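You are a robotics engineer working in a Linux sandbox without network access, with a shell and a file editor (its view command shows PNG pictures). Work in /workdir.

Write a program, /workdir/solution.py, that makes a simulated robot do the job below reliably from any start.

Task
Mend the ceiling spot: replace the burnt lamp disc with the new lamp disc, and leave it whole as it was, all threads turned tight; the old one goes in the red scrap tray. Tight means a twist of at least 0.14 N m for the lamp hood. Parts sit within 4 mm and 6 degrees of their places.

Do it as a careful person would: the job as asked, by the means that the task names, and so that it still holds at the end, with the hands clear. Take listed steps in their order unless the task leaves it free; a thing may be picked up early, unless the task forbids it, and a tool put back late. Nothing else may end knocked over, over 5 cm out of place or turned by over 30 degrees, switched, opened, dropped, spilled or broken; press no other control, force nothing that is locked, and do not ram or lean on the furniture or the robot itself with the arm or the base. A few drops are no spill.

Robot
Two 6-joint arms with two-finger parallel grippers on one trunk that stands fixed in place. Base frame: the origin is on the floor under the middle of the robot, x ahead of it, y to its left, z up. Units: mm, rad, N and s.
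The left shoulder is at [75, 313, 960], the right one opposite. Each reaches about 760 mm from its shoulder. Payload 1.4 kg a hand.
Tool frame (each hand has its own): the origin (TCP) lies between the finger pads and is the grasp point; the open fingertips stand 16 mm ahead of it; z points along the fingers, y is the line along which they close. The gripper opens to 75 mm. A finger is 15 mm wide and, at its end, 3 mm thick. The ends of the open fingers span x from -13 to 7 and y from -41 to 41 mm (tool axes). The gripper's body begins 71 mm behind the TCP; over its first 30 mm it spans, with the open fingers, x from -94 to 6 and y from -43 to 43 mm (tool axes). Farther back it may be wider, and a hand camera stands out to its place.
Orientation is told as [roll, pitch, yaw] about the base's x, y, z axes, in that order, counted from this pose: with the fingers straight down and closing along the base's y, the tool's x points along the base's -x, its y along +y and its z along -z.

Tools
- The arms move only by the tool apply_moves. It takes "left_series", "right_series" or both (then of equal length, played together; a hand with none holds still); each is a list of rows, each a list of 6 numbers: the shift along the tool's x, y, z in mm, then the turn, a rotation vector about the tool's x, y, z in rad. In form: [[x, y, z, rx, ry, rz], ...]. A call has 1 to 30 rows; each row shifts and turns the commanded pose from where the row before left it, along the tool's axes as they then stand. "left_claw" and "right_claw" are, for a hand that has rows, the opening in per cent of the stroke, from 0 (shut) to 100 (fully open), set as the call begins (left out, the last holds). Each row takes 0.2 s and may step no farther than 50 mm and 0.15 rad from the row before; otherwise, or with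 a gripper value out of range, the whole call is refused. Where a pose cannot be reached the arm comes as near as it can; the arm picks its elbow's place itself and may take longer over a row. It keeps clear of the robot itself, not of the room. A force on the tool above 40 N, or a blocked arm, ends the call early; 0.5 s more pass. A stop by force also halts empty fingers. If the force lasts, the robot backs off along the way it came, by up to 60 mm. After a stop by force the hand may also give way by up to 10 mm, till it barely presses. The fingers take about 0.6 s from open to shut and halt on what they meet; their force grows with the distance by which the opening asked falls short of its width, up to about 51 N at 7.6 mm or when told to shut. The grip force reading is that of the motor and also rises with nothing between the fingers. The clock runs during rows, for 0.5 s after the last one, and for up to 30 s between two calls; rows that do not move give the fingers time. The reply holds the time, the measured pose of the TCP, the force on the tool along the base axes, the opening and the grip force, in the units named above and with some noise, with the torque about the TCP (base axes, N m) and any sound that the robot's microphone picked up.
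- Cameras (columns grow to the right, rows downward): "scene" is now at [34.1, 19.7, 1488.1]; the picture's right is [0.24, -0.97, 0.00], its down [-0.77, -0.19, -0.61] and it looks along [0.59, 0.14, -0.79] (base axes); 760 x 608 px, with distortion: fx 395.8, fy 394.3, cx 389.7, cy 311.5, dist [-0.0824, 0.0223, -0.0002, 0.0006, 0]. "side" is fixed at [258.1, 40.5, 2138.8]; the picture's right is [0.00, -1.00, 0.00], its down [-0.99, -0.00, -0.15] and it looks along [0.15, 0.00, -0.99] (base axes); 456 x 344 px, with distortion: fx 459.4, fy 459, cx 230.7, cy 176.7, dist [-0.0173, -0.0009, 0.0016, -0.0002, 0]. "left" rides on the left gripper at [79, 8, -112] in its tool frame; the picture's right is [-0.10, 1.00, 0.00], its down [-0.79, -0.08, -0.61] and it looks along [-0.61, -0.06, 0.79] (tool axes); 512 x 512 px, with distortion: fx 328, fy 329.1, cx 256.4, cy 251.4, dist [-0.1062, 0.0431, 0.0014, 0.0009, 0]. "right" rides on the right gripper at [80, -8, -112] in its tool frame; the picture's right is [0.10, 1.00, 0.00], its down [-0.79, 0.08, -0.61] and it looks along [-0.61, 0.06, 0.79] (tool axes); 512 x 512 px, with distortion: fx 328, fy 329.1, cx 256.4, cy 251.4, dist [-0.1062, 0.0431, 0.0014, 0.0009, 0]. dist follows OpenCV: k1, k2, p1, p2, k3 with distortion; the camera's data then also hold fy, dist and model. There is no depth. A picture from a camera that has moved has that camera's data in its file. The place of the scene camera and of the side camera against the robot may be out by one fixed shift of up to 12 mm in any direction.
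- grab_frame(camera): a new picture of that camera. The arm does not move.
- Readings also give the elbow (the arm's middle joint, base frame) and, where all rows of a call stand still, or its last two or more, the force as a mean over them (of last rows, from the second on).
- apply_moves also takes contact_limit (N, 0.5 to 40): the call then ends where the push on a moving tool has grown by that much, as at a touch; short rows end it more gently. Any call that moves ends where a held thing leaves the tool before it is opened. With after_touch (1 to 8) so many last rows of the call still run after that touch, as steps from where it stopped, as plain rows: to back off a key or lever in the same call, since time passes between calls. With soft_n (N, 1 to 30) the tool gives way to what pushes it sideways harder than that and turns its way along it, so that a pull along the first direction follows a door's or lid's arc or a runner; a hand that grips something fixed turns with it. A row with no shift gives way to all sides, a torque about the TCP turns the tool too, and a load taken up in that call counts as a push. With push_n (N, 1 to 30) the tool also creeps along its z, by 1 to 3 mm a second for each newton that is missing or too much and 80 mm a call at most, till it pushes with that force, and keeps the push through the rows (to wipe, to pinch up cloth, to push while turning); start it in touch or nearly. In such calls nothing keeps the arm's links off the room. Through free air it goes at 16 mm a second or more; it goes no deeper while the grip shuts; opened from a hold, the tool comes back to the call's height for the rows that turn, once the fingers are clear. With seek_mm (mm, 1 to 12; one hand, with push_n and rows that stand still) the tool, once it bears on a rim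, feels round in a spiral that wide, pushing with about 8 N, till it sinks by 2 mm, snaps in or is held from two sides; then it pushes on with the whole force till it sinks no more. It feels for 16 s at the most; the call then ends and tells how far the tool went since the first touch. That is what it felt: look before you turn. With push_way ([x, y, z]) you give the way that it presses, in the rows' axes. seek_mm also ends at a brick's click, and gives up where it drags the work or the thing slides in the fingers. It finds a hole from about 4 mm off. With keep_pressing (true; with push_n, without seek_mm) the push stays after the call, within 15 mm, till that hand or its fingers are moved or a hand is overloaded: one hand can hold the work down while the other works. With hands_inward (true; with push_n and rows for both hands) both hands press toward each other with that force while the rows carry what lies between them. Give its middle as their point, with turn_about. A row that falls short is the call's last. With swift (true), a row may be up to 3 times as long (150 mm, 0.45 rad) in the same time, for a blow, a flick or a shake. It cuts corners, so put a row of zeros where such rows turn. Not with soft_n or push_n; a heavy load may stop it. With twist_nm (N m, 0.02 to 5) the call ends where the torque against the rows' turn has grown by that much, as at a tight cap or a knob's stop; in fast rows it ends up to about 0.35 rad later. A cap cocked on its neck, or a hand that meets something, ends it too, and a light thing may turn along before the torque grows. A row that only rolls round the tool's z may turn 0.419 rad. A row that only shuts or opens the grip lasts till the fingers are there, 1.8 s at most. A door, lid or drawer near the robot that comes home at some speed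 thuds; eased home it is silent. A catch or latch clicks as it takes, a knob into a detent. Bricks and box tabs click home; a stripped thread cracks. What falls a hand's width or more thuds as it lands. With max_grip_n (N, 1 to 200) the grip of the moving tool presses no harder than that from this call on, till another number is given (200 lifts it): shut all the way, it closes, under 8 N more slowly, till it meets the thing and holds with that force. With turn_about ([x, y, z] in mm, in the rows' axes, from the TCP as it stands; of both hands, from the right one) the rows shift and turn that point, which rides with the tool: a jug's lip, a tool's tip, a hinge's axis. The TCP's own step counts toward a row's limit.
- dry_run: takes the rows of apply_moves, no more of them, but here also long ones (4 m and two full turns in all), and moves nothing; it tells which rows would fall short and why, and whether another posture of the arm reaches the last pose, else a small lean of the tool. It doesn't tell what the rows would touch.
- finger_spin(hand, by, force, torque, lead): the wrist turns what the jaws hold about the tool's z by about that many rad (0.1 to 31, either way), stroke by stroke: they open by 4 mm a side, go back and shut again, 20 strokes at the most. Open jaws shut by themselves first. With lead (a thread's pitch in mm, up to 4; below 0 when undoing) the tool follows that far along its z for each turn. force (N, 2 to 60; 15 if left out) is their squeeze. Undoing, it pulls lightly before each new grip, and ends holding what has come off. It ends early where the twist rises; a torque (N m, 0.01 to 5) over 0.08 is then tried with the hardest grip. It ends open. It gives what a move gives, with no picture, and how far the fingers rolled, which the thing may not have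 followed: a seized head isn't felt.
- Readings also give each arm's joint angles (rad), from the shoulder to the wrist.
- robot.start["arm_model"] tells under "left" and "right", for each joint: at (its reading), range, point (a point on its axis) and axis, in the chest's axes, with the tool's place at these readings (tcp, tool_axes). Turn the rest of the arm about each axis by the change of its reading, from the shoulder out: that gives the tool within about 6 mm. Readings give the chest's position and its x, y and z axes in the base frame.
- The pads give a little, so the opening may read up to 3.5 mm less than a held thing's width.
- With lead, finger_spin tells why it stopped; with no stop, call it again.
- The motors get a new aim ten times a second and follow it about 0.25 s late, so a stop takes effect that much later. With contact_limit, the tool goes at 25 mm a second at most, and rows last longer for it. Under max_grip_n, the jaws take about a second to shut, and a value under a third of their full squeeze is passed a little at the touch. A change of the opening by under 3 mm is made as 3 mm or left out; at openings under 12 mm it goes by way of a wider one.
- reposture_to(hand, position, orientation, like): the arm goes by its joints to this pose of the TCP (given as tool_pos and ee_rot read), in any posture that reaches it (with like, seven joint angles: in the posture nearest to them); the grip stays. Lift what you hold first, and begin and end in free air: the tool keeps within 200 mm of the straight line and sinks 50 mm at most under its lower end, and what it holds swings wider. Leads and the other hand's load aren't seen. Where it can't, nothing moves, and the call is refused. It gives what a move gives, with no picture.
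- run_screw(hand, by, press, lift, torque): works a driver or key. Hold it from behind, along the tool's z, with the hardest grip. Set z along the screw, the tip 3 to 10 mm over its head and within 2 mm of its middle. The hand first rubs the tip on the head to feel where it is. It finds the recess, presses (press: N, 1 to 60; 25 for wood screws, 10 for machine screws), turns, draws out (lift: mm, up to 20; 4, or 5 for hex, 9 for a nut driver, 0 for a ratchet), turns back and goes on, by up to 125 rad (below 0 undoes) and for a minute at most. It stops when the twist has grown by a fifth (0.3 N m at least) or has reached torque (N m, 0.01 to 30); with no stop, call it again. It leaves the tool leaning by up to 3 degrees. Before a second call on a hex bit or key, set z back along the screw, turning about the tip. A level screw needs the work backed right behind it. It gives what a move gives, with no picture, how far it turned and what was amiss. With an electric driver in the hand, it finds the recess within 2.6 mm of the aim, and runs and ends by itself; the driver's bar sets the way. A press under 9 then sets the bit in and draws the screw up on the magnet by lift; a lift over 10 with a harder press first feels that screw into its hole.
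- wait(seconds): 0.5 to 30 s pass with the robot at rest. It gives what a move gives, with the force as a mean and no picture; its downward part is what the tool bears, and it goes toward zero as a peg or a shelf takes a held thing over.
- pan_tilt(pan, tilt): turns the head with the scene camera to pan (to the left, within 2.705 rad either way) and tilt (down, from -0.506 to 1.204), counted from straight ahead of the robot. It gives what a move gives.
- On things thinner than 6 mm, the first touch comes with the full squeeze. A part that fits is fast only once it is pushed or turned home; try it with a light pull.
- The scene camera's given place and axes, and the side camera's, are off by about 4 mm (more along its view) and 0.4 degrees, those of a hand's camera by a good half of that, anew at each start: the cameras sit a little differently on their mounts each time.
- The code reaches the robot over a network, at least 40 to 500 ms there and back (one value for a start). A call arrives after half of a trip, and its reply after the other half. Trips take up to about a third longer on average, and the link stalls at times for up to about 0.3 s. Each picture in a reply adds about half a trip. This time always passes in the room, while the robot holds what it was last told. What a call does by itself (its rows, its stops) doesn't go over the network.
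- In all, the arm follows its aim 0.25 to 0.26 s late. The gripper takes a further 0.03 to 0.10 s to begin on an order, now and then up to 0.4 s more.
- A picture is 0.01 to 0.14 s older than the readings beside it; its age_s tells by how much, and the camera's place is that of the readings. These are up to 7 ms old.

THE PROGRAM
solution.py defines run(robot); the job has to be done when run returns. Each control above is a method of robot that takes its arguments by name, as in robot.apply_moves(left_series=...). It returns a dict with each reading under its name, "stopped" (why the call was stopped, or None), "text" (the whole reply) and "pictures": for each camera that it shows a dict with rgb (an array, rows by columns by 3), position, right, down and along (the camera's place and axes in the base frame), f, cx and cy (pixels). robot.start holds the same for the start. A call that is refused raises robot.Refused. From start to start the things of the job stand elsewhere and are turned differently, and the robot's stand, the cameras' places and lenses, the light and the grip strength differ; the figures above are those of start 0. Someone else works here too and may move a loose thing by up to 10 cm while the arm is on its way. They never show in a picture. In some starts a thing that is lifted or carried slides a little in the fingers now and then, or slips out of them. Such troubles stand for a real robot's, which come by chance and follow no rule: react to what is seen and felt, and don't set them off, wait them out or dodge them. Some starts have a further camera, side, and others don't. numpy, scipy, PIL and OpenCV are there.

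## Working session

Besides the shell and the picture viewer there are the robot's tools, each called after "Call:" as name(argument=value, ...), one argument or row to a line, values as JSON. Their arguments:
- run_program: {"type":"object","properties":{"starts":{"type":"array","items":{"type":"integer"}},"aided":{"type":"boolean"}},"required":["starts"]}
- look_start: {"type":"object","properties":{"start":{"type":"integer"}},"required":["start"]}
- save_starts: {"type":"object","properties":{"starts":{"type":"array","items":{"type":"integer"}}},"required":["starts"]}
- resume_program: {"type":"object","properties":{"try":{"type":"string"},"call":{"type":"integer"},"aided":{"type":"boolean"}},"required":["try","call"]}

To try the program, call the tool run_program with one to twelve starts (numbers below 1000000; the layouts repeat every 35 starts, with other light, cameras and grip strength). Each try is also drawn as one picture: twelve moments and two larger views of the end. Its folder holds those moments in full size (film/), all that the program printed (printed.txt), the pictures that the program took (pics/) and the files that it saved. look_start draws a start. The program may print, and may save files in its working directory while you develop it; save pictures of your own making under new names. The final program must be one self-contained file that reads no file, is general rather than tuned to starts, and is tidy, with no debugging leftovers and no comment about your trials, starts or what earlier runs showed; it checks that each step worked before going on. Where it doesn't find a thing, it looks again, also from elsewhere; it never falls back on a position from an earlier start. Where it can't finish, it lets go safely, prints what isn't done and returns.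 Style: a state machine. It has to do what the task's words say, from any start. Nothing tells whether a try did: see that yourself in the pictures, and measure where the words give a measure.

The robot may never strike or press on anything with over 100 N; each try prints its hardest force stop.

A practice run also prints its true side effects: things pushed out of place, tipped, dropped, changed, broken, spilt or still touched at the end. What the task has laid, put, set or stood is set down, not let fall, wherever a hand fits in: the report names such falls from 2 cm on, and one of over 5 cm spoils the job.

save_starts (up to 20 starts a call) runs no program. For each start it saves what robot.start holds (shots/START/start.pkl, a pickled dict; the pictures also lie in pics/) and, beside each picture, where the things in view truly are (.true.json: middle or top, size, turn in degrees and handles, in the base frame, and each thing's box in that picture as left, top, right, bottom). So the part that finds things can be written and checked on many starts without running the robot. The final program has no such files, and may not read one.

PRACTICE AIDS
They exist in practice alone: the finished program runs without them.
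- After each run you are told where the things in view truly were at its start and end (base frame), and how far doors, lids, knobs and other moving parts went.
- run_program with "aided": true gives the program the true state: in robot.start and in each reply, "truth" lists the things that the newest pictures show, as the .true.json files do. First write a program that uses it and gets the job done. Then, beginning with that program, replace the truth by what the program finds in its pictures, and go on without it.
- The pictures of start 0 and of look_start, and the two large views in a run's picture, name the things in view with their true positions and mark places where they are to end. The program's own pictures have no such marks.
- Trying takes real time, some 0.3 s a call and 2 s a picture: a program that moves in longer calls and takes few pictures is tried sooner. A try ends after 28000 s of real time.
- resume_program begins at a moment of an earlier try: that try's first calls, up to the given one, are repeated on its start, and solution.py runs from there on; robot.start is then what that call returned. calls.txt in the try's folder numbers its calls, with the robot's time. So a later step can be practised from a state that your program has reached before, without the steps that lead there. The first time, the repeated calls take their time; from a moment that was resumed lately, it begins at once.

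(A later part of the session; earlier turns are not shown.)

View /tmp/s.png

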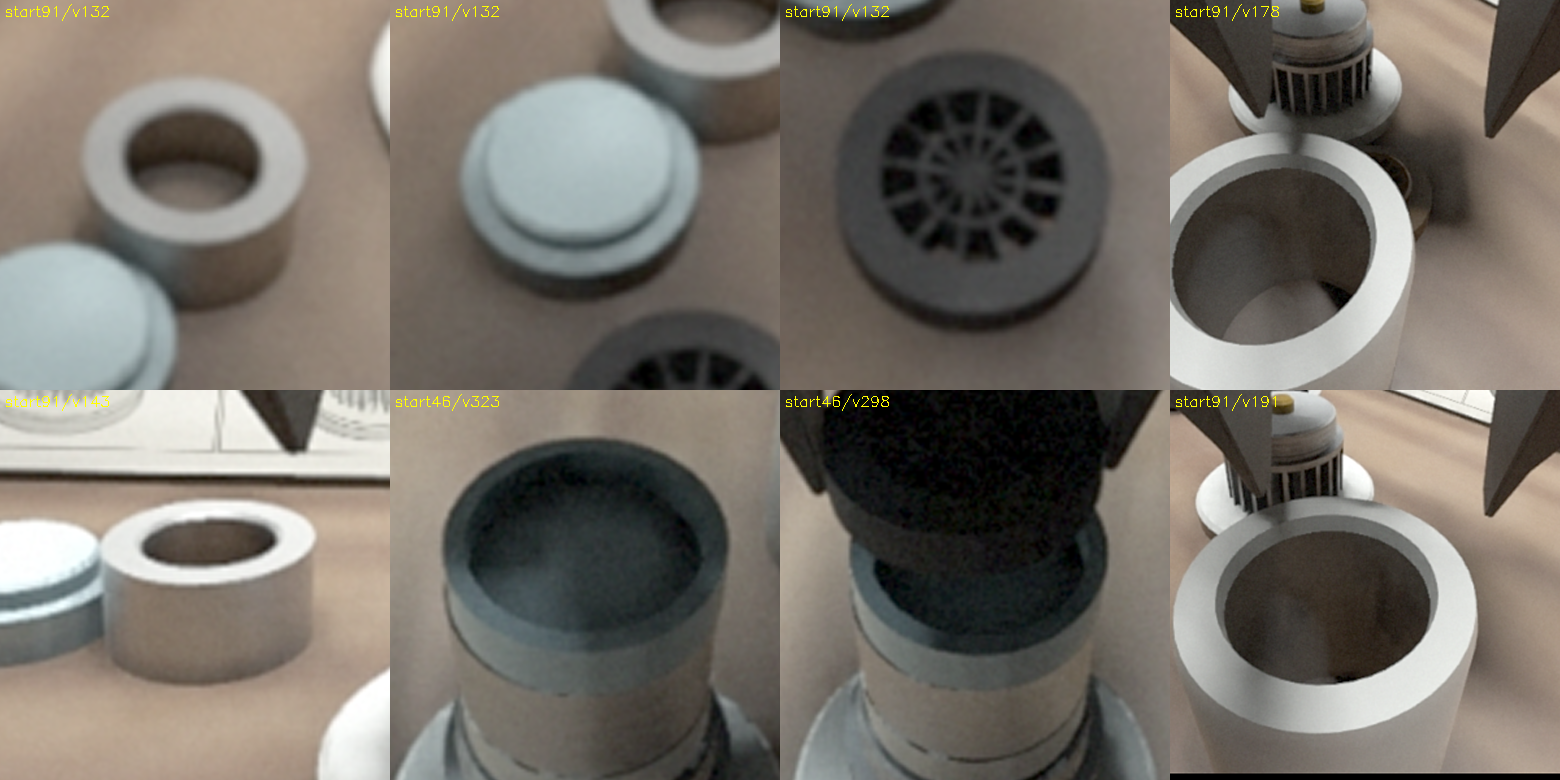

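```bash
cd /workdir/dev; ls; wc -l p*.py; cat build.sh; cat x_drop.py; ls /workdir
```

```text
a1.py
a2.py
a3.py
a4.py
build.sh
devtools.py
e1.py
e10.py
e11.py
e12.py
e13.py
e14.py
e15.py
e16.py
e17.py
e2.py
e3.py
e4.py
e5.py
e6.py
e7.py
e8.py
e9.py
ed.py
fits.pkl
lg.sh
lib0.py
mont.py
off.sh
old
p1_geom.py
p2_vision.py
p2b_hand.py
p2c_parts.py
p3_arm.py
p4_room.py
p5_plan.py
p6_job.py
rs.sh
t1.py
t2.py
t20.py
t21.py
t22.py
t23.py
t24.py
t25.py
t26.py
t27.py
t28.py
t29.py
t3.py
t30.py
t31.py
t32.py
t33.py
t34.py
t35.py
t36.py
t37.py
t38.py
t39.py
t4.py
t40.py
t41.py
t42.py
t43.py
t44.py
t45.py
t46.py
t47.py
t48.py
t49.py
t5.py
t6.py
t7.py
t8.py
vis0.py
vt.py
x_drop.py
x_probe.py
x_resume.py
x_single.py
  121 p1_geom.py
  317 p2_vision.py
   61 p2b_hand.py
   71 p2c_parts.py
  296 p3_arm.py
  120 p4_room.py
  207 p5_plan.py
  760 p6_job.py
 1953 total
#!/bin/bash
# build.sh [final]
cd /workdir/dev; P="p1_geom.py p2_vision.py p2b_hand.py p2c_parts.py p3_arm.py p4_room.py p5_plan.py p6_job.py"
if [ "$1" = final ]; then cat $P > ../solution.py; else cat $P devtools.py $1 > ../solution.py; fi; python3 -m py_compile ../solution.py


DROPS=[];_rng=np.random.default_rng();_send2=Arm.send;DROP_P=.33;DROP_N=2;DROP_ONLY=None;DROP_AT=None
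def send(self,aims,**k):
    chain_=[sys._getframe(i).f_code.co_name for i in (1,2,3,4)]
    if self.hold and 'travel' in chain_ and chain_[3] in('mount','set_down','lay_in_tray') and len(DROPS)<DROP_N and _rng.random()<DROP_P and (not DROP_ONLY or DROP_ONLY in self.hold.part.name):
        p0=self.pose()[0];d=np.array([np.linalg.norm(forward(self.side,a)[0]-forward(self.side,self.aim)[0]) for a in aims])
        want=DROP_AT or _rng.uniform(10,130);n=max(1,int(np.argmax(d>want)) if d.max()>want else len(aims)//2)
        _send2(self,aims[:n]);DROPS.append(1);part=self.hold.part
        print('DROP',brief(part),'in',chain_[3],'foot',(self.held().foot-[0,0,740]).round(),'from',self.hold.origin.round())
        _send2(self,[self.aim],**{self.side+'_claw':(part.width+5)/.75});_send2(self,[self.aim]*2,**{self.side+'_claw':0})
        self.aim,self.way,self.load=self.motors.copy(),np.zeros(6),np.zeros(6);self.doubt+=np.diag(100*DRIFT**2)
        return 'the held thing left the tool'
    return _send2(self,aims,**k)
Arm.send=send
MOST_TROUBLES=7
__pycache__
dev
kin_probe.py
pics
runs
shots
solution.py
start0
summ.py
summ.txt
summ2.py
```

```bash
cd /workdir/dev; cat p6_job.py | head -c 29000
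```

```text
# ---------------------------------------------------------------- the job

HEAD_POSES = ((0.15, 1.0), (0.7, 0.9), (-0.45, 0.9))
TOUR = ((0, 0.3), (0, 0.05), (-0.9, 0.1), (-0.8, 0.5), (-0.4, 0.7), (0, 0.55), (0.4, 0.7), (0.8, 0.5), (0.9, 0.1))
NUDGES = ((0, 0), (0, 0), (-1.2, 0), (1.2, 0), (0, 0), (0, -1.2), (0, 1.2), (-2.2, 0), (0, 0), (2.2, 0))
LIGHT_PRESS, FIRM_PRESS = 10.0, 25.0
TIGHT_TWIST, LEAST_TWIST = 0.22, 0.17
MOST_TROUBLES = 16

Seating = namedtuple("Seating", "evidence rise good under part body")


class Job:
    """The state machine. Each state is a method that returns the next state.

    mounted: the pieces on the base, from below. crooked: the part on top of them, if it does not sit well.
    loose: the parts that stand on the table. leads: places to look at first for what is missing.
    """

    def __init__(self, robot):
        self.robot = robot
        self.arms = [Arm(robot, side) for side in SHOULDER]
        self.burnt, self.new = (Part(name, DISC, 18, 3, 52, 58) for name in ("burnt disc", "new disc"))
        self.optics = [Part("reflector", REFLECTOR, 24, 5, 64, 70), Part("lens", LENS, 17, 8.5, 82, 88),
                       Part("louvre", LOUVRE, 16, 8.5, 93, 99)]
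        self.hood = Part("hood", HOOD, 73, 40, HOOD_TIGHT, 109, (97, 76, 57), width=58, weight=0.45)
        self.piles = [pile(self.optics[i:j]) for i, j in itertools.combinations(range(4), 2)]
        self.singles = [self.hood, self.new, self.burnt]
        self.mounted, self.wanted = ([disc, *self.optics, self.hood] for disc in (self.burnt, self.new))
        self.loose, self.leads, self.false_leads, self.inspected = [], [], [], self.mounted
        self.thread, self.tight, self.scrapped, self.crooked, self.unsure = THREAD, False, False, None, False
        self.table, self.scene_shift, self.seen_close = TABLE_GUESS, np.zeros(3), False
        self.spot = self.tray = self.overview = self.head_pose = self.planner = None
        self.nudges = itertools.cycle(NUDGES)

    def run(self):
        state, troubles = self.survey, 0
        while state:
            try:
                state = state()
            except (Trouble, self.robot.Refused) as trouble:
                print("Trouble in %s: %s" % (state.__name__, trouble))
                troubles += 1
                state = self.recover if troubles < MOST_TROUBLES else self.give_up

    # ------------------------------------------------------------ states

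    def survey(self):
        """Takes the arms out of the head's view and finds everything anew."""
        self.park()
        expected, self.loose, self.tray, self.overview = self.loose, [], None, None
        sought = expected + [part for part, _ in self.false_leads] + self.singles
        for pose in HEAD_POSES:
            view = self.head_view(pose)
            if not self.overview and self.find_spot(view):
                self.overview, self.head_pose = view, pose
            if self.overview:
                view.wood = self.overview.table_tint(self.spot)
                view.blockers += self.standing()
                self.find_again(view, expected)
                self.find_anew(view, sought, np.array([430, 60, self.table]), 430)
                if self.tray and not any(map(self.lacks, sought)):
                    break
        self.leads += [part.body.foot for part in expected if part not in self.loose]
        if not self.overview:
            raise Trouble("the spot is not in sight")
        self.map_room()
        return self.decide

    def decide(self):
        """Chooses the next step by what is now known to be where."""
        if not any(arm.calibrated for arm in self.arms):
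            return self.learn_arm
        if self.unsure or self.missing() and self.mounted != self.inspected:
            return self.inspect
        if self.anything_missing():
            return self.search
        self.leads = []
        if self.hood in self.loose and not self.hood.body.stands():
            return self.stand_up
        if self.crooked or self.mounted != self.wanted[:len(self.mounted)]:
            return self.unscrew if self.thread > 0 else self.take_off
        if not self.scrapped:
            return self.scrap
        if self.mounted != self.wanted:
            return self.put_on
        return self.finish if self.tight else self.tighten

    def learn_arm(self):
        arm = self.planner.sweep(self.hood, self.site_of(self.hood)).arm
        self.calibrate(arm, self.spot, 12, 4)
        self.table, arm.shift = arm.cal.x[20], np.zeros(3)
        self.place_spot(arm.cal.x[18:], close=True)
        return self.survey

    def inspect(self):
        """Finds out what is on the base and how it sits."""
        view = self.look_at(self.spot.point(60), (200, 240, 290))
        if not view:
            raise Trouble("no hand can look at the spot")
        base = self.see_base(view, None, 22)
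        order = [self.new if self.scrapped else self.burnt, *self.optics, self.hood]
        empty = view.refine(Body(self.stack([]), base.foot), base, (2, 2, 0.006))
        bare = Seating(empty.evidence, 0, True, [], None, None)
        fits = [self.measure(view, order[:order.index(p.pieces[0])], p) for p in (order[0], *self.piles, self.hood)]
        top = max([bare] + [fit for fit in fits if fit.rise > -5], key=lambda fit: fit.evidence)
        self.mounted, self.crooked = top.under + (top.part.pieces if top.part else []), None
        if not top.good:
            self.crooked, top.part.body = top.part, top.body
        if top.part is not self.hood or abs(top.rise) > 1.5:
            self.set_thread(self.thread_at(self.hood.seat + top.rise) if top.part is self.hood else 0)
            self.tight = False
        self.loose = [part for part in self.loose if not set(part.pieces) & set(self.mounted)]
        self.place_spot(self.spot.foot, close=True)
        self.unsure, self.inspected = False, self.mounted
        return self.survey

    def search(self):
        """Looks with the hands' cameras for what the head has not found."""
        last, visited = self.leads[-1] if self.leads else self.spot.foot, []
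        things = [place for place in self.planner.room.small_things() if span(place, last) < 300]
        around = grid(np.array([400, 60, self.table]), 150, 300, 150).reshape(-1, 3)
        groups = [sorted(places, key=lambda place: span(place, last)) for places in (things, self.leads, around)]
        for place in itertools.chain(*groups):
            if self.planner.room.near_table(place) and all(span(place, other) > 50 for other in visited):
                visited.append(place)
                view = self.look_at(at_height(place, self.table), (260, 300, 350))
                if view:
                    self.find_near(view, at_height(place, self.table))
            if not self.anything_missing():
                self.park()
                return self.decide
        if self.hood in self.loose and self.hood.body.stands() and any(map(self.lacks, self.optics)):
            self.leads.append(self.hood.body.foot)
            self.carry(self.hood, None)
        self.false_leads = []
        raise Trouble("not found: " + ", ".join([piece.name for piece in self.missing()] or ["the tray"]))

    def stand_up(self):
        """Puts a toppled hood back on its foot, which is the end with the grooves."""
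        hood, view = self.hood, self.look_at(self.hood.body.middle(), (200, 240, 290))
        body = view and view.find(Body(HOOD_TUBE, hood.body.foot, hood.body.axis), 22, hood.body.spread(22))
        if not body or body.quality < GOOD_FIT:
            self.lose(hood, view)
        ends = [Body(HOOD_GROOVES, body.foot, body.axis), Body(HOOD_GROOVES, body.point(hood.height), -body.axis)]
        self.place_part(hood, max(ends, key=view.edginess))
        plan = self.planner.righting(hood)
        self.park(but=plan.arm)
        self.pick(plan.arm, hood, plan.yaw_from, plan.lean_from)
        plan.arm.rise(35)
        R = attitude(plan.yaw_to, plan.lean_to)
        held = plan.arm.hold.body(np.zeros(3), R)
        self.travel(plan.arm, (at_height(plan.goal.foot - held.middle(), self.table + 28 - held.lowest()), R))
        self.stand(plan.arm)
        return self.survey

    def unscrew(self):
        """Breaks the hood loose under a firm press, and turns it, stroke by stroke, past the thread's end."""
        sweep = self.reach_hood()
        self.tight, stiff = False, True
        while self.thread > -0.7:
            yaw = self.grip_hood(sweep, sweep.low)
            if stiff:
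                self.turn_hood(sweep, min(0.55, sweep.high - yaw), self.firm_press(sweep.arm))
                stiff = False
            self.turn_hood(sweep, sweep.high - facing(sweep.arm.pose()[1]), LIGHT_PRESS)
            self.release_hood(sweep)
        self.set_thread(0)
        self.withdraw(sweep)
        return self.survey

    def take_off(self):
        tops = [part for part in self.piles + self.singles if part.pieces == self.mounted[-len(part.pieces):]]
        part = self.crooked or max(tops, key=lambda top: len(top.pieces))
        self.carry(part, self.tray_site() if part is self.burnt else None)
        return self.survey

    def scrap(self):
        self.carry(self.burnt, self.tray_site())
        return self.survey

    def put_on(self):
        part = next(part for part in self.loose if part.pieces[0] is self.wanted[len(self.mounted)])
        self.carry(part, self.base_site(part))
        return self.survey

    def tighten(self):
        """Runs the hood down under a light press, and pulls it tight in short turns under a firm one."""
        sweep = self.reach_hood()
        arm, idle, firm, pulled = sweep.arm, [], [], False
        while not pulled and self.thread < THREAD + 2.5 * np.pi:
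            room = self.grip_hood(sweep, sweep.high) - sweep.low
            free_run = min(THREAD - 1.3 - self.thread, room)
            if free_run > 0.2 and not firm:
                idle.append(self.turn_hood(sweep, -free_run, LIGHT_PRESS))
                room -= free_run
                if idle[-1] > self.running_twist(idle[:-1]) + 0.13:
                    firm.append(idle.pop())
            press = self.firm_press(arm) if room > 0.1 else 0
            middle, balance = arm.local(self.spot.point(self.hood.seat + self.hood.grip)), np.zeros(6)
            while room > 0.1 and not pulled and span(arm.place(middle), self.spot.foot) < 8:
                firm.append(self.turn_hood(sweep, -0.11, press, balance))
                balance += 0.6 * np.r_[level(arm.force), 1000 * level(arm.torque)]
                room -= 0.11
                pulled = self.feels_tight(np.array(firm) - self.running_twist(idle))
            self.release_hood(sweep)
        self.withdraw(sweep)
        self.set_thread(THREAD)
        view = arm.look()
        self.see_base(view, self.mounted, 22)
        seating = self.measure(view, self.mounted[:-1], self.hood)
        self.tight = pulled and seating.good and seating.rise < 2
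        if not self.tight:
            raise Trouble("the hood has not screwed down tight")
        return self.survey

    def finish(self):
        print("Done: the new disc is in, the hood is tight and the burnt disc lies in the tray.")
        return None

    def recover(self):
        """Takes the hands up from whatever they were at, and notes a part that has been lost."""
        for arm in self.arms:
            if arm.pose()[0][2] > self.table + 230 and not arm.hold:
                continue
            self.unsure = True
            arm.mishaps.append(arm.pose())
            arm.follow([arm.pose()] * 3, touching=True)
            if arm.hold:
                self.leads += list(np.linspace(arm.hold.origin, arm.held().foot, 4))
                if abs(arm.gap - arm.hold.part.width) > 5:
                    arm.hold = None
                elif arm.hold.part.pieces[0] in self.mounted:
                    self.touch_down(arm, at_height(arm.held().foot, self.table + arm.hold.part.seat))
                    arm.hold = None
            if not arm.hold:
                arm.claw(OPEN)
            self.lift_clear(arm)
        return self.put_aside

    def put_aside(self):
        """Sets down, by touch, whatever is still in the fingers."""
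        for arm in self.arms:
            if arm.hold:
                part, place = arm.hold.part, self.bare_place(arm)
                if not place:
                    self.park()
                    place = self.bare_place(arm)
                if not place:
                    raise Trouble("there is no free place for the %s" % part.name)
                self.travel(arm, arm.bringing(place[0].foot + 40 * UP, place[1]))
                self.stand(arm)
                if part in self.piles:
                    self.loose.remove(part)
                    self.leads.append(part.body.foot)
        return self.survey

    def give_up(self):
        """Lets go safely and tells what is left to do."""
        for step in (self.recover, self.put_aside, self.stand_holds, self.park):
            try:
                if self.planner:
                    step()
            except (Trouble, self.robot.Refused) as trouble:
                print("Trouble while letting go: %s" % trouble)
        open_steps = [] if self.scrapped else ["the burnt disc is not in the tray"]
        open_steps += ["the %s is not in place" % piece.name for piece in self.wanted if piece not in self.mounted]
        open_steps += ["the %s sits crooked" % self.crooked.name] if self.crooked else []
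        open_steps += [] if self.tight else ["the hood is not tightened"]
        print("Not done: " + "; ".join(open_steps or ["the last look at the table"]))
        return None

    # ------------------------------------------------------------ what is where

    def missing(self):
        parts = self.loose + [arm.hold.part for arm in self.arms if arm.hold] + [self.burnt] * self.scrapped
        known = self.mounted + [piece for part in parts for piece in part.pieces]
        return [piece for piece in self.singles + self.optics if piece not in known]

    def lacks(self, part):
        return set(part.pieces) <= set(self.missing())

    def anything_missing(self):
        return bool(self.missing()) or not (self.tray or self.scrapped)

    def standing(self):
        return [self.spot] + [part.body for part in self.loose]

    def bodies(self):
        return self.standing() + ([self.tray.body] if self.tray else [])

    def stack(self, pieces):
        """The shape of the base with these pieces on it; None stands for pieces that are not known."""
        if pieces is None:
            return FLANGE + Shape(solids=[(29, 38, 118)])
        if self.hood in pieces:
            return FLANGE + HOOD.raised(self.hood.seat)
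        return FLANGE + NECK + (piled(pieces, 0) if pieces else PIN)

    def under(self, part):
        return self.mounted[:self.mounted.index(part.pieces[0])]

    def set_thread(self, angle):
        self.thread = angle
        self.hood.seat = float(np.interp(angle, (0, THREAD), (HOOD_LOOSE, HOOD_TIGHT)))

    @staticmethod
    def thread_at(height):
        return float(np.interp(height, (HOOD_TIGHT, HOOD_LOOSE), (THREAD, 0)))

    def place_spot(self, foot, close=False):
        self.spot = Body(self.stack(self.mounted), at_height(foot, self.table))
        self.seen_close = close
        if self.planner:
            self.planner.bodies = self.bodies()

    def place_part(self, part, body):
        part.body = Body(part.shape, body.foot, body.axis).at_rest(self.table)
        self.loose = [other for other in self.loose if other is not part] + [part]
        if self.planner:
            self.planner.bodies = self.bodies()

    def lose(self, part, view):
        """Notes that a part is not at its place, and looks for it round about."""
        foot = at_height(part.body.foot, self.table)
        self.false_leads.append((part, foot))
        self.leads.append(foot)
        self.loose.remove(part)
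        if view:
            self.find_near(view, foot)
        raise Trouble("the %s is not where it was" % part.name)

    def head_view(self, pose):
        self.robot.pan_tilt(pan=pose[0], tilt=pose[1])
        view = View(self.robot.grab_frame(camera="scene")["pictures"]["scene"])
        view.eye += self.scene_shift
        view.blockers.append(PLATE)
        return view

    def find_spot(self, view):
        """Finds the spot with the scene camera, and shifts that camera to agree with the hand's."""
        shapes = [self.stack(self.mounted)] + [self.stack(None)] * self.unsure
        for shape in shapes if self.spot else ():
            body = view.find(Body(shape, self.spot.foot), 22, (15, 3, 0.01))
            if body.quality > 0.55:
                shift = self.seen_close * (self.spot.foot - body.foot)
                view.eye += shift
                self.scene_shift += shift
                self.place_spot(body.foot + shift)
                return True
        for shape in shapes:
            body = view.search(shape, np.array([430, 60, self.table]), 430, lambda v, b: is_white(v, b, 38, 7.6))
            if body and body.quality > 0.5:
                self.place_spot(body.foot)
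                return True
        return False

    def find_again(self, view, parts):
        """Finds parts where they were; one whose place does not show is taken to be still there."""
        for part in filter(self.lacks, parts):
            body = part.body.at_rest(self.table)
            if shown_share(view, body) > 0.7:
                body = view.find(body, 10, body.spread(8))
                if body.quality < GOOD_FIT or not self.looks_like(part, view, body):
                    continue
            self.place_part(part, body)
            view.blockers.append(part.body)

    def find_anew(self, view, parts, centre, reach):
        """Finds the tray and missing parts within reach of centre; of rival fits the best supported one counts."""
        if not self.tray:
            tray = Tray(view, centre, reach - 70)
            self.tray = tray if tray.body.quality > 0.6 else None
        if self.tray and self.lacks(self.burnt):
            self.scrapped = self.tray.holds_disc(view)
        fits = [(view.search(part.shape, centre, reach, lambda v, b: self.looks_like(part, v, b)), part)
                for part in dict.fromkeys(parts) if self.lacks(part)]
        for body, part in sorted((fit for fit in fits if fit[0]), key=lambda fit: -fit[0].evidence):
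            if body.quality > GOOD_FIT and self.lacks(part) and self.looks_like(part, view, body):
                self.place_part(part, body)
                view.blockers.append(part.body)

    def find_near(self, view, centre):
        """Finds what is missing in a picture of a hand's camera; the hood may also lie on its side."""
        view.blockers += self.standing()
        self.find_anew(view, self.piles + self.singles, centre, 170)
        if self.lacks(self.hood):
            body = view.search(HOOD_TUBE, centre, 110, lambda v, b: self.looks_like(self.hood, v, b),
                               [heading(yaw) for yaw in np.arange(12) * np.pi / 12])
            if body and body.quality > 0.55:
                self.place_part(self.hood, body)
        self.map_room()

    def looks_like(self, part, view, body):
        crowded = any(span(body.middle(), other.middle()) < body.shape.radius() + min(other.shape.radius(), 45) - 6
                      for other in self.bodies())
        refuted = sum(lost is part and span(body.foot, foot) < 15 for lost, foot in self.false_leads) > 1
        if crowded or refuted or shown_share(view, body) < 0.55 or not on_table(view, body):
            return False
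        return part is not self.new or is_white(view, body, 19, 12)

    def map_room(self):
        self.planner = Planner(Room(self.overview, self.table, self.bodies()), self.arms, self.bodies())

    def bare_place(self, arm):
        """A place for the held part that a new picture shows to be bare, or None."""
        view = self.head_view(self.head_pose)
        view.wood = self.overview.wood
        self.planner.room.bare = Room(view, self.table, self.bodies()).bare
        return self.planner.resting_place(arm)

    def base_site(self, part):
        rise = max(part.headroom(), part.entry + part.hover() - part.seat)
        return Site("base", self.spot.point(part.seat), rise, self.spot)

    def tray_site(self):
        return Site("tray", self.tray.body.point(TRAY_FLOOR), 45, self.tray.body, self.tray.yaw)

    def site_of(self, part):
        return Site("table", part.body.foot, part.headroom(), part.body) if part in self.loose else self.base_site(part)

    # ------------------------------------------------------------ looking closely

    def calibrate(self, arm, target, across, height):
        """Learns where the hand truly is by looking at a standing body from several sides.

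        The arm is shifted so that it agrees with what is known of where that body stands.
        """
        arm.cal, arm.shift, tints = Calibration(arm.side, target.foot, across, height), np.zeros(3), []
        for turn, lean in TOUR:
            pose = self.planner.vantage(arm, target.point(target.shape.top() / 2), turn, lean)
            if pose:
                self.travel(arm, pose)
                view = arm.look()
                view.blockers += self.planner.others(target)
                body = view.find_widely(target, 20 if arm.cal.agreeing > 1 else 55, (20, 20, 0.08), 0.15)
                if body.quality > SURE_FIT:
                    arm.cal.observe(arm.joints(), view.eye, body, arm.shift)
                    arm.shift = target.foot - arm.cal.x[18:]
                    tints.append(view.table_tint(body))
        if arm.cal.agreeing < 3:
            raise Trouble("the %s hand's camera has lost sight of its target" % arm.side)
        arm.calibrated, arm.wood = True, np.nanmedian(tints, 0)

    def enlist(self, arm, target):
        if not arm.calibrated:
            self.calibrate(arm, target, 8, 3)

    def look_at(self, point, distances):
        """A picture of a point by whichever hand gets there, or None."""
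        for arm in sorted(self.arms, key=lambda a: span(point, SHOULDER[a.side]) - 200 * a.calibrated):
            for lean, turn in itertools.product((0.2, 0.45, -0.1, 0.7), (0, 0.7, -0.7)):
                if self.planner.vantage(arm, point, turn, lean, distances):
                    self.park(but=arm)
                    self.enlist(arm, self.spot)
                    pose = self.planner.vantage(arm, point, turn, lean, distances)
                    if pose:
                        self.travel(arm, pose)
                        return arm.look()
        return None

    def see_base(self, view, pieces, reach):
        body = view.find(Body(self.stack(pieces), self.spot.foot), reach, (reach, 3, 0.006))
        if body.quality < GOOD_FIT:
            raise Trouble("the spot is not where it was")
        self.place_spot(body.foot, close=True)
        return body

    def measure(self, view, under, part):
        """How a part sits on top of others on the base."""
        top = view.find_widely(Body(part.shape, self.spot.point(part.seat + 1)), 10, (5, 5, 0.08), 0.32)
        view.blockers.append(top)
        base = view.find(Body(self.stack(under), self.spot.foot), 6, (6, 3, 0.006))
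        view.blockers.pop()
        sight = top.point(part.height / 2) - view.eye
        aside = unit(np.cross(UP, sight))
        offset, upward = top.point(part.height / 2) - base.point(part.seat + part.height / 2), np.cross(sight, aside)
        rise, tilt = (offset @ upward) / upward[2], np.linalg.norm(np.cross(top.axis, base.axis))
        good = min(top.quality, base.quality) > GOOD_FIT and max(abs(rise), abs(offset @ aside)) < 3 and tilt < 0.08
        return Seating(top.evidence + base.evidence, rise, good, under, part, top)

    def see_part(self, arm, part, reach):
        """Where a standing or mounted part is, by the hand's camera."""
        view = arm.look()
        if part is self.crooked:
            self.see_base(view, None, reach)
            body = view.find_widely(part.body, reach, (5, 5, 0.08), 0.15)
            if body.quality < GOOD_FIT:
                raise Trouble("the %s is not seen on the base" % part.name)
            part.body = body
        elif part in self.loose:
            body = view.find(part.body, reach, part.body.spread(reach))
            if body.confirms(part.body) and shown_share(view, body) > 0.3:
                self.place_part(part, body)
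            elif shown_share(view, part.body) > 0.35:
                self.lose(part, view)
            else:
                body = part.body
        else:
            base = self.see_base(view, self.mounted, reach)
            body = Body(part.shape, base.point(part.seat), base.axis)
        return body

    def see_hold(self, arm):
        """Checks how the part sits in the fingers; gives the picture, with the part as a blocker."""
        view, part = arm.look(), arm.hold.part
        before = arm.held()
        body = view.find_widely(before, 10, (5, 5, 0.06), 0.22, part.slide)
        if abs(arm.gap - part.width) > 3.5 or not body.confirms(before):
            raise Trouble("the %s is not in the fingers as it should be" % part.name)
        still = view.refine(before, before, (0.2, 0.3, 0.003), (2, 1.5, 1.5))
        if still.quality > body.quality - 0.06:
            body = still
        arm.hold.settle(body, *arm.pose())
        view.blockers.append(body)
        return view

    # ------------------------------------------------------------ moving and carrying

    def travel(self, arm, pose):
        arm.move(*self.planner.path(arm, *pose))

    def park(self, but=None):
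        for arm in self.arms:
            R = attitude(PARK_YAW[arm.side], arm.hold.lean() if arm.hold else 0.1)
            places = [arm.rest(out) + up * UP for out in (210, 270, 330) for up in (45, 0)]
            p = next((p for p in places if arm.margin(p, R) > 0), places[0])
            if arm is not but and np.linalg.norm(arm.pose()[0] - p) > 25:
                waypoints = self.planner.path(arm, p, R) if self.planner else [(p, R)]
                arm.move(*waypoints, step=28 if arm.hold else 42, turn=0.13)

    def lift_clear(self, arm):
        """Rises straight up, as far as the arm reaches, till hand and load are over the spot's top."""
        p, R = arm.pose()
        lowest = min(p[2] - 18, arm.held().foot[2] if arm.hold else np.inf)
        heights = [h for h in np.arange(10, self.table + 135 - lowest, 10) if arm.margin(p + h * UP, R) > -0.03]
        if heights:
            arm.rise(heights[-1], step=8)

    def approach(self, arm, part, yaw, lean):
        """Brings the open fingers down round a part; along its axis if it sits crooked."""
        body = part.body if part in self.loose or part is self.crooked else Body(part.shape, self.spot.point(part.seat))
        self.enlist(arm, body if part in self.loose and body.stands() else self.spot)
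        if arm.gap < OPEN - 3:
            arm.claw(OPEN)
        tip, bias = pad_tip(lean), np.zeros(3)

        def pose_over(body, height):
            way = body.axis if part is self.crooked else UP
            R = rot(turn_onto(UP, way)) @ attitude(yaw, lean)
            return part.grasp(body) + height * way - R @ tip, R

        depth = body.highest() - part.grasp(body)[2]
        self.travel(arm, pose_over(body, depth + HOVER + 2))
        body = self.see_part(arm, part, 22)
        arm.move(pose_over(body, depth + 7), pose_over(body, 9), step=9)
        for attempt in range(9):
            goal = part.grasp(self.see_part(arm, part, 8)) + 0.6 * UP
            miss = arm.place(tip) - goal
            leeway = 1 + 0.12 * attempt
            if -1.7 < miss[2] < 1.7 * leeway or part is self.hood and abs(miss[2]) < 5:
                if np.hypot(*miss[:2]) < 2.5 * leeway:
                    return
            if attempt > 1:
                bias = np.clip(bias - 0.6 * miss, -4, 4)
            if miss[2] < 1.7:
                arm.rise(10)
            arm.glide(tip, goal + bias)
        raise Trouble("the fingers do not settle round the %s" % part.name)

    def carry(self, part, goal):
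        plan = self.planner.carry(part, self.site_of(part), goal)
        self.pick(plan.arm, part, plan.yaw_from, plan.lean_from)
        R = attitude(plan.yaw_to, plan.lean_to)
        if plan.goal.kind == "base":
            self.mount(plan.arm, R)
        elif plan.goal.kind == "tray":
            self.lay_in_tray(plan.arm, plan.goal, R)
        else:
            self.set_down(plan.arm, plan.goal, R)

    def pick(self, arm, part, yaw, lean):
        """Grips a part and lifts it; one that comes off the base must leave the base standing."""
        self.approach(arm, part, yaw, lean)
        arm.claw(0)
        if abs(arm.gap - part.width + 0.7) > 2.2:
            raise Trouble("the fingers have not closed on the %s" % part.name)
        ar
```

```bash
cd /workdir/dev; cat p6_job.py | tail -c +28900
```

```text
0.7) > 2.2:
            raise Trouble("the fingers have not closed on the %s" % part.name)
        arm.hold = Hold(part, self.see_part(arm, part, 5), *arm.pose())
        p, R = arm.pose()
        if part in self.loose:
            self.loose.remove(part)
            self.planner.bodies = self.bodies()
            arm.move((p + part.hover() * UP, R), step=9)
            return
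        if part is self.crooked:
            self.unsure = True
            righted = arm.bringing(at_height(self.spot.foot, arm.held().foot[2] + 4), R)
            arm.move(righted, step=2, turn=0.03, touching=True)
            p, R = arm.pose()
        arm.move((p + 10 * UP, R), step=4)
        base = self.see_hold(arm).find(Body(self.stack(self.under(part)), self.spot.point(4)), 8, (5, 8, 0.03))
        if base.foot[2] > self.table + 4:
            self.set_thread(np.pi if part is self.hood else 0)
            raise Trouble("the base comes up with the %s" % part.name)
        arm.move((p + (part.entry + part.hover() - part.seat) * UP, R), step=9)
        self.mounted, self.crooked = self.under(part), None
        self.set_thread(0)
        self.place_spot(self.spot.foot, self.seen_close)

    @staticmethod
    def touch_down(arm, foot):
        """Lowers the held part till it stands at foot, or on something higher."""
        for height in (*np.arange(arm.held().foot[2] - foot[2] - 9, 3, -9), -2.5, -6, -10):
            arm.glide(arm.hold.foot, foot + height * UP, touching=True, upright=height > 0)
            reached = arm.held().foot[2] - foot[2]
            if reached > height + (1.2 if height < 0 and reached < 5 else 8):
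                break

    @staticmethod
    def let_go(arm, opening, rise):
        arm.hold = None
        arm.claw(opening)
        arm.rise(rise)

    def stand(self, arm):
        """Stands the held part on the table under it."""
        part, body = arm.hold.part, arm.held()
        self.touch_down(arm, body.foot + (self.table - body.lowest()) * UP)
        self.place_part(part, arm.held())
        self.let_go(arm, OPEN, part.headroom())

    def stand_holds(self):
        for arm in self.arms:
            if arm.hold:
                self.stand(arm)

    def set_down(self, arm, site, R):
        self.travel(arm, arm.bringing(site.foot + arm.hold.part.hover() * UP, R))
        self.see_hold(arm)
        arm.move(arm.bringing(site.foot + 9 * UP, R), step=8)
        self.stand(arm)

    def lay_in_tray(self, arm, site, R):
        """Lays the held disc on the tray's floor, and looks whether it lies there."""
        self.travel(arm, arm.bringing(site.foot + site.rise * UP, R))
        tray = Tray(self.see_hold(arm), self.tray.body.foot, 30)
        if tray.body.quality < 0.3 or span(tray.body.foot, site.foot) > 18:
            raise Trouble("the tray is not where it was")
        foot = (site.foot + tray.body.point(TRAY_FLOOR)) / 2
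        arm.move(arm.bringing(foot + 9 * UP, R), step=9)
        self.touch_down(arm, foot)
        self.leads.append(foot)
        self.let_go(arm, self.burnt.width + 9, site.rise)
        self.scrapped = tray.holds_disc(arm.look())

    def mount(self, arm, R):
        """Puts the held part on the base; where it lands high, lifts it and tries a little aside."""
        part = arm.hold.part
        self.travel(arm, arm.bringing(self.spot.point(part.entry + part.hover()), R))
        self.see_base(self.see_hold(arm), self.mounted, 22)
        for nudge in itertools.islice(self.nudges, 4):
            if self.slip_on(arm, R, nudge):
                break
            arm.rise(self.table + part.entry + 14 - arm.held().foot[2], step=7)
        else:
            raise Trouble("the %s does not go on" % part.name)
        self.mounted, self.nudges = self.mounted + part.pieces, itertools.cycle(NUDGES)
        self.place_spot(self.spot.foot, close=True)
        self.let_go(arm, OPEN, part.headroom())
        if not self.measure(arm.look(), self.under(part), part).good:
            raise Trouble("the %s does not seem to sit well" % part.name)

    def slip_on(self, arm, R, nudge):
        """Lowers the held part by sight, on a slant, so that no joint turns back. Tells whether it got home."""
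        part, bearing = arm.hold.part, arm.bearing(self.spot.foot)
        across = heading(bearing + np.pi / 2)
        aside = nudge[0] * heading(bearing) + nudge[1] * across
        arm.move(arm.bringing(self.spot.point(part.entry + HOVER) + 7 * across, R), step=7)
        base = self.see_base(self.see_hold(arm), self.mounted, 8)
        for height, slant in ((13, 3.5), (6, 0.5), (2.5, 0)):
            goal = base.point(part.entry + height) + aside + slant * across
            if slant or span(arm.held().foot, goal) > 1.1:
                arm.glide(arm.hold.foot, goal, touching=not slant, upright=True)
                base = self.see_base(self.see_hold(arm), self.mounted, 6)
        for height in (*part.stops, part.seat - 1.5):
            for deeper in (0, 2):
                arm.glide(arm.hold.foot, base.point(height - deeper) + aside, touching=True, upright=height > part.seat)
                base = self.see_base(self.see_hold(arm), self.mounted, 6)
                if arm.held().foot[2] - base.foot[2] < height + (7 if height > part.seat else 4.3):
                    break
            else:
                return False
            aside = np.zeros(3)
        return True

    # ------------------------------------------------------------ the hood's thread

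    def reach_hood(self):
        sweep = self.planner.sweep(self.hood, self.site_of(self.hood))
        self.approach(sweep.arm, self.hood, sweep.yaw, sweep.lean)
        return sweep

    def swing_to(self, sweep, yaw):
        """Takes the open hand round the hood's axis till it faces yaw."""
        start, point = facing(sweep.arm.pose()[1]), self.spot.point(self.hood.seat + self.hood.grip)
        yaws = np.linspace(start, yaw, int(abs(yaw - start) / 0.12) + 2)
        sweep.arm.follow(eased([grip_pose(point, a, sweep.lean) for a in yaws]))

    def grip_hood(self, sweep, yaw):
        """Shuts the fingers on the hood with the hand facing yaw; gives the yaw reached."""
        arm, tip = sweep.arm, pad_tip(sweep.lean)
        self.swing_to(sweep, yaw)
        for _ in range(2):
            goal = self.see_part(arm, self.hood, 14).point(self.hood.grip)
            if span(arm.place(tip), goal) < 3:
                break
            arm.glide(tip, goal)
        arm.claw(0)
        if abs(arm.gap - self.hood.width) > 3.5:
            raise Trouble("the fingers have not closed on the hood")
        return facing(arm.pose()[1])

    @staticmethod
    def firm_press(arm):
        """Presses the held hood down so that the table holds the base; gives the force that the arm allows."""
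        arm.follow([arm.pose()] * 2, press=14)
        return min(FIRM_PRESS, 14 + 32 - np.linalg.norm(arm.force))

    def turn_hood(self, sweep, angle, press, balance=np.zeros(6)):
        """Turns the held hood anticlockwise by angle while pressing down; gives the twist at the end."""
        arm, (p, R) = sweep.arm, sweep.arm.pose()
        turns = [rot(UP * a) for a in np.r_[0, np.linspace(0, angle, int(abs(angle) / 0.12) + 2)]]
        try:
            arm.follow(eased([(self.spot.foot + turn @ (p - self.spot.foot), turn @ R) for turn in turns]), press,
                       lean_on=balance)
        finally:
            self.set_thread(self.thread - (facing(arm.pose()[1]) - facing(R)) * (0.96 if angle > 0 else 1))
        return float(arm.torque[2])

    @staticmethod
    def running_twist(readings):
        return float(np.median([0.05] + readings))

    def feels_tight(self, twists):
        """The twist has risen well over what is asked, or has stayed over it while the base turns along."""
        risen = len(twists) > 1 and twists[-1] > TIGHT_TWIST and twists[-2] > 0.1
        return bool(risen or len(twists) > 5 and np.median(twists[-6:]) > LEAST_TWIST)

    @staticmethod
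    def release_hood(sweep):
        sweep.arm.follow([sweep.arm.pose()] * 2, touching=True)
        sweep.arm.claw(OPEN)

    def withdraw(self, sweep):
        self.swing_to(sweep, sweep.yaw)
        sweep.arm.rise(self.hood.headroom())


def run(robot):
    Job(robot).run()
```

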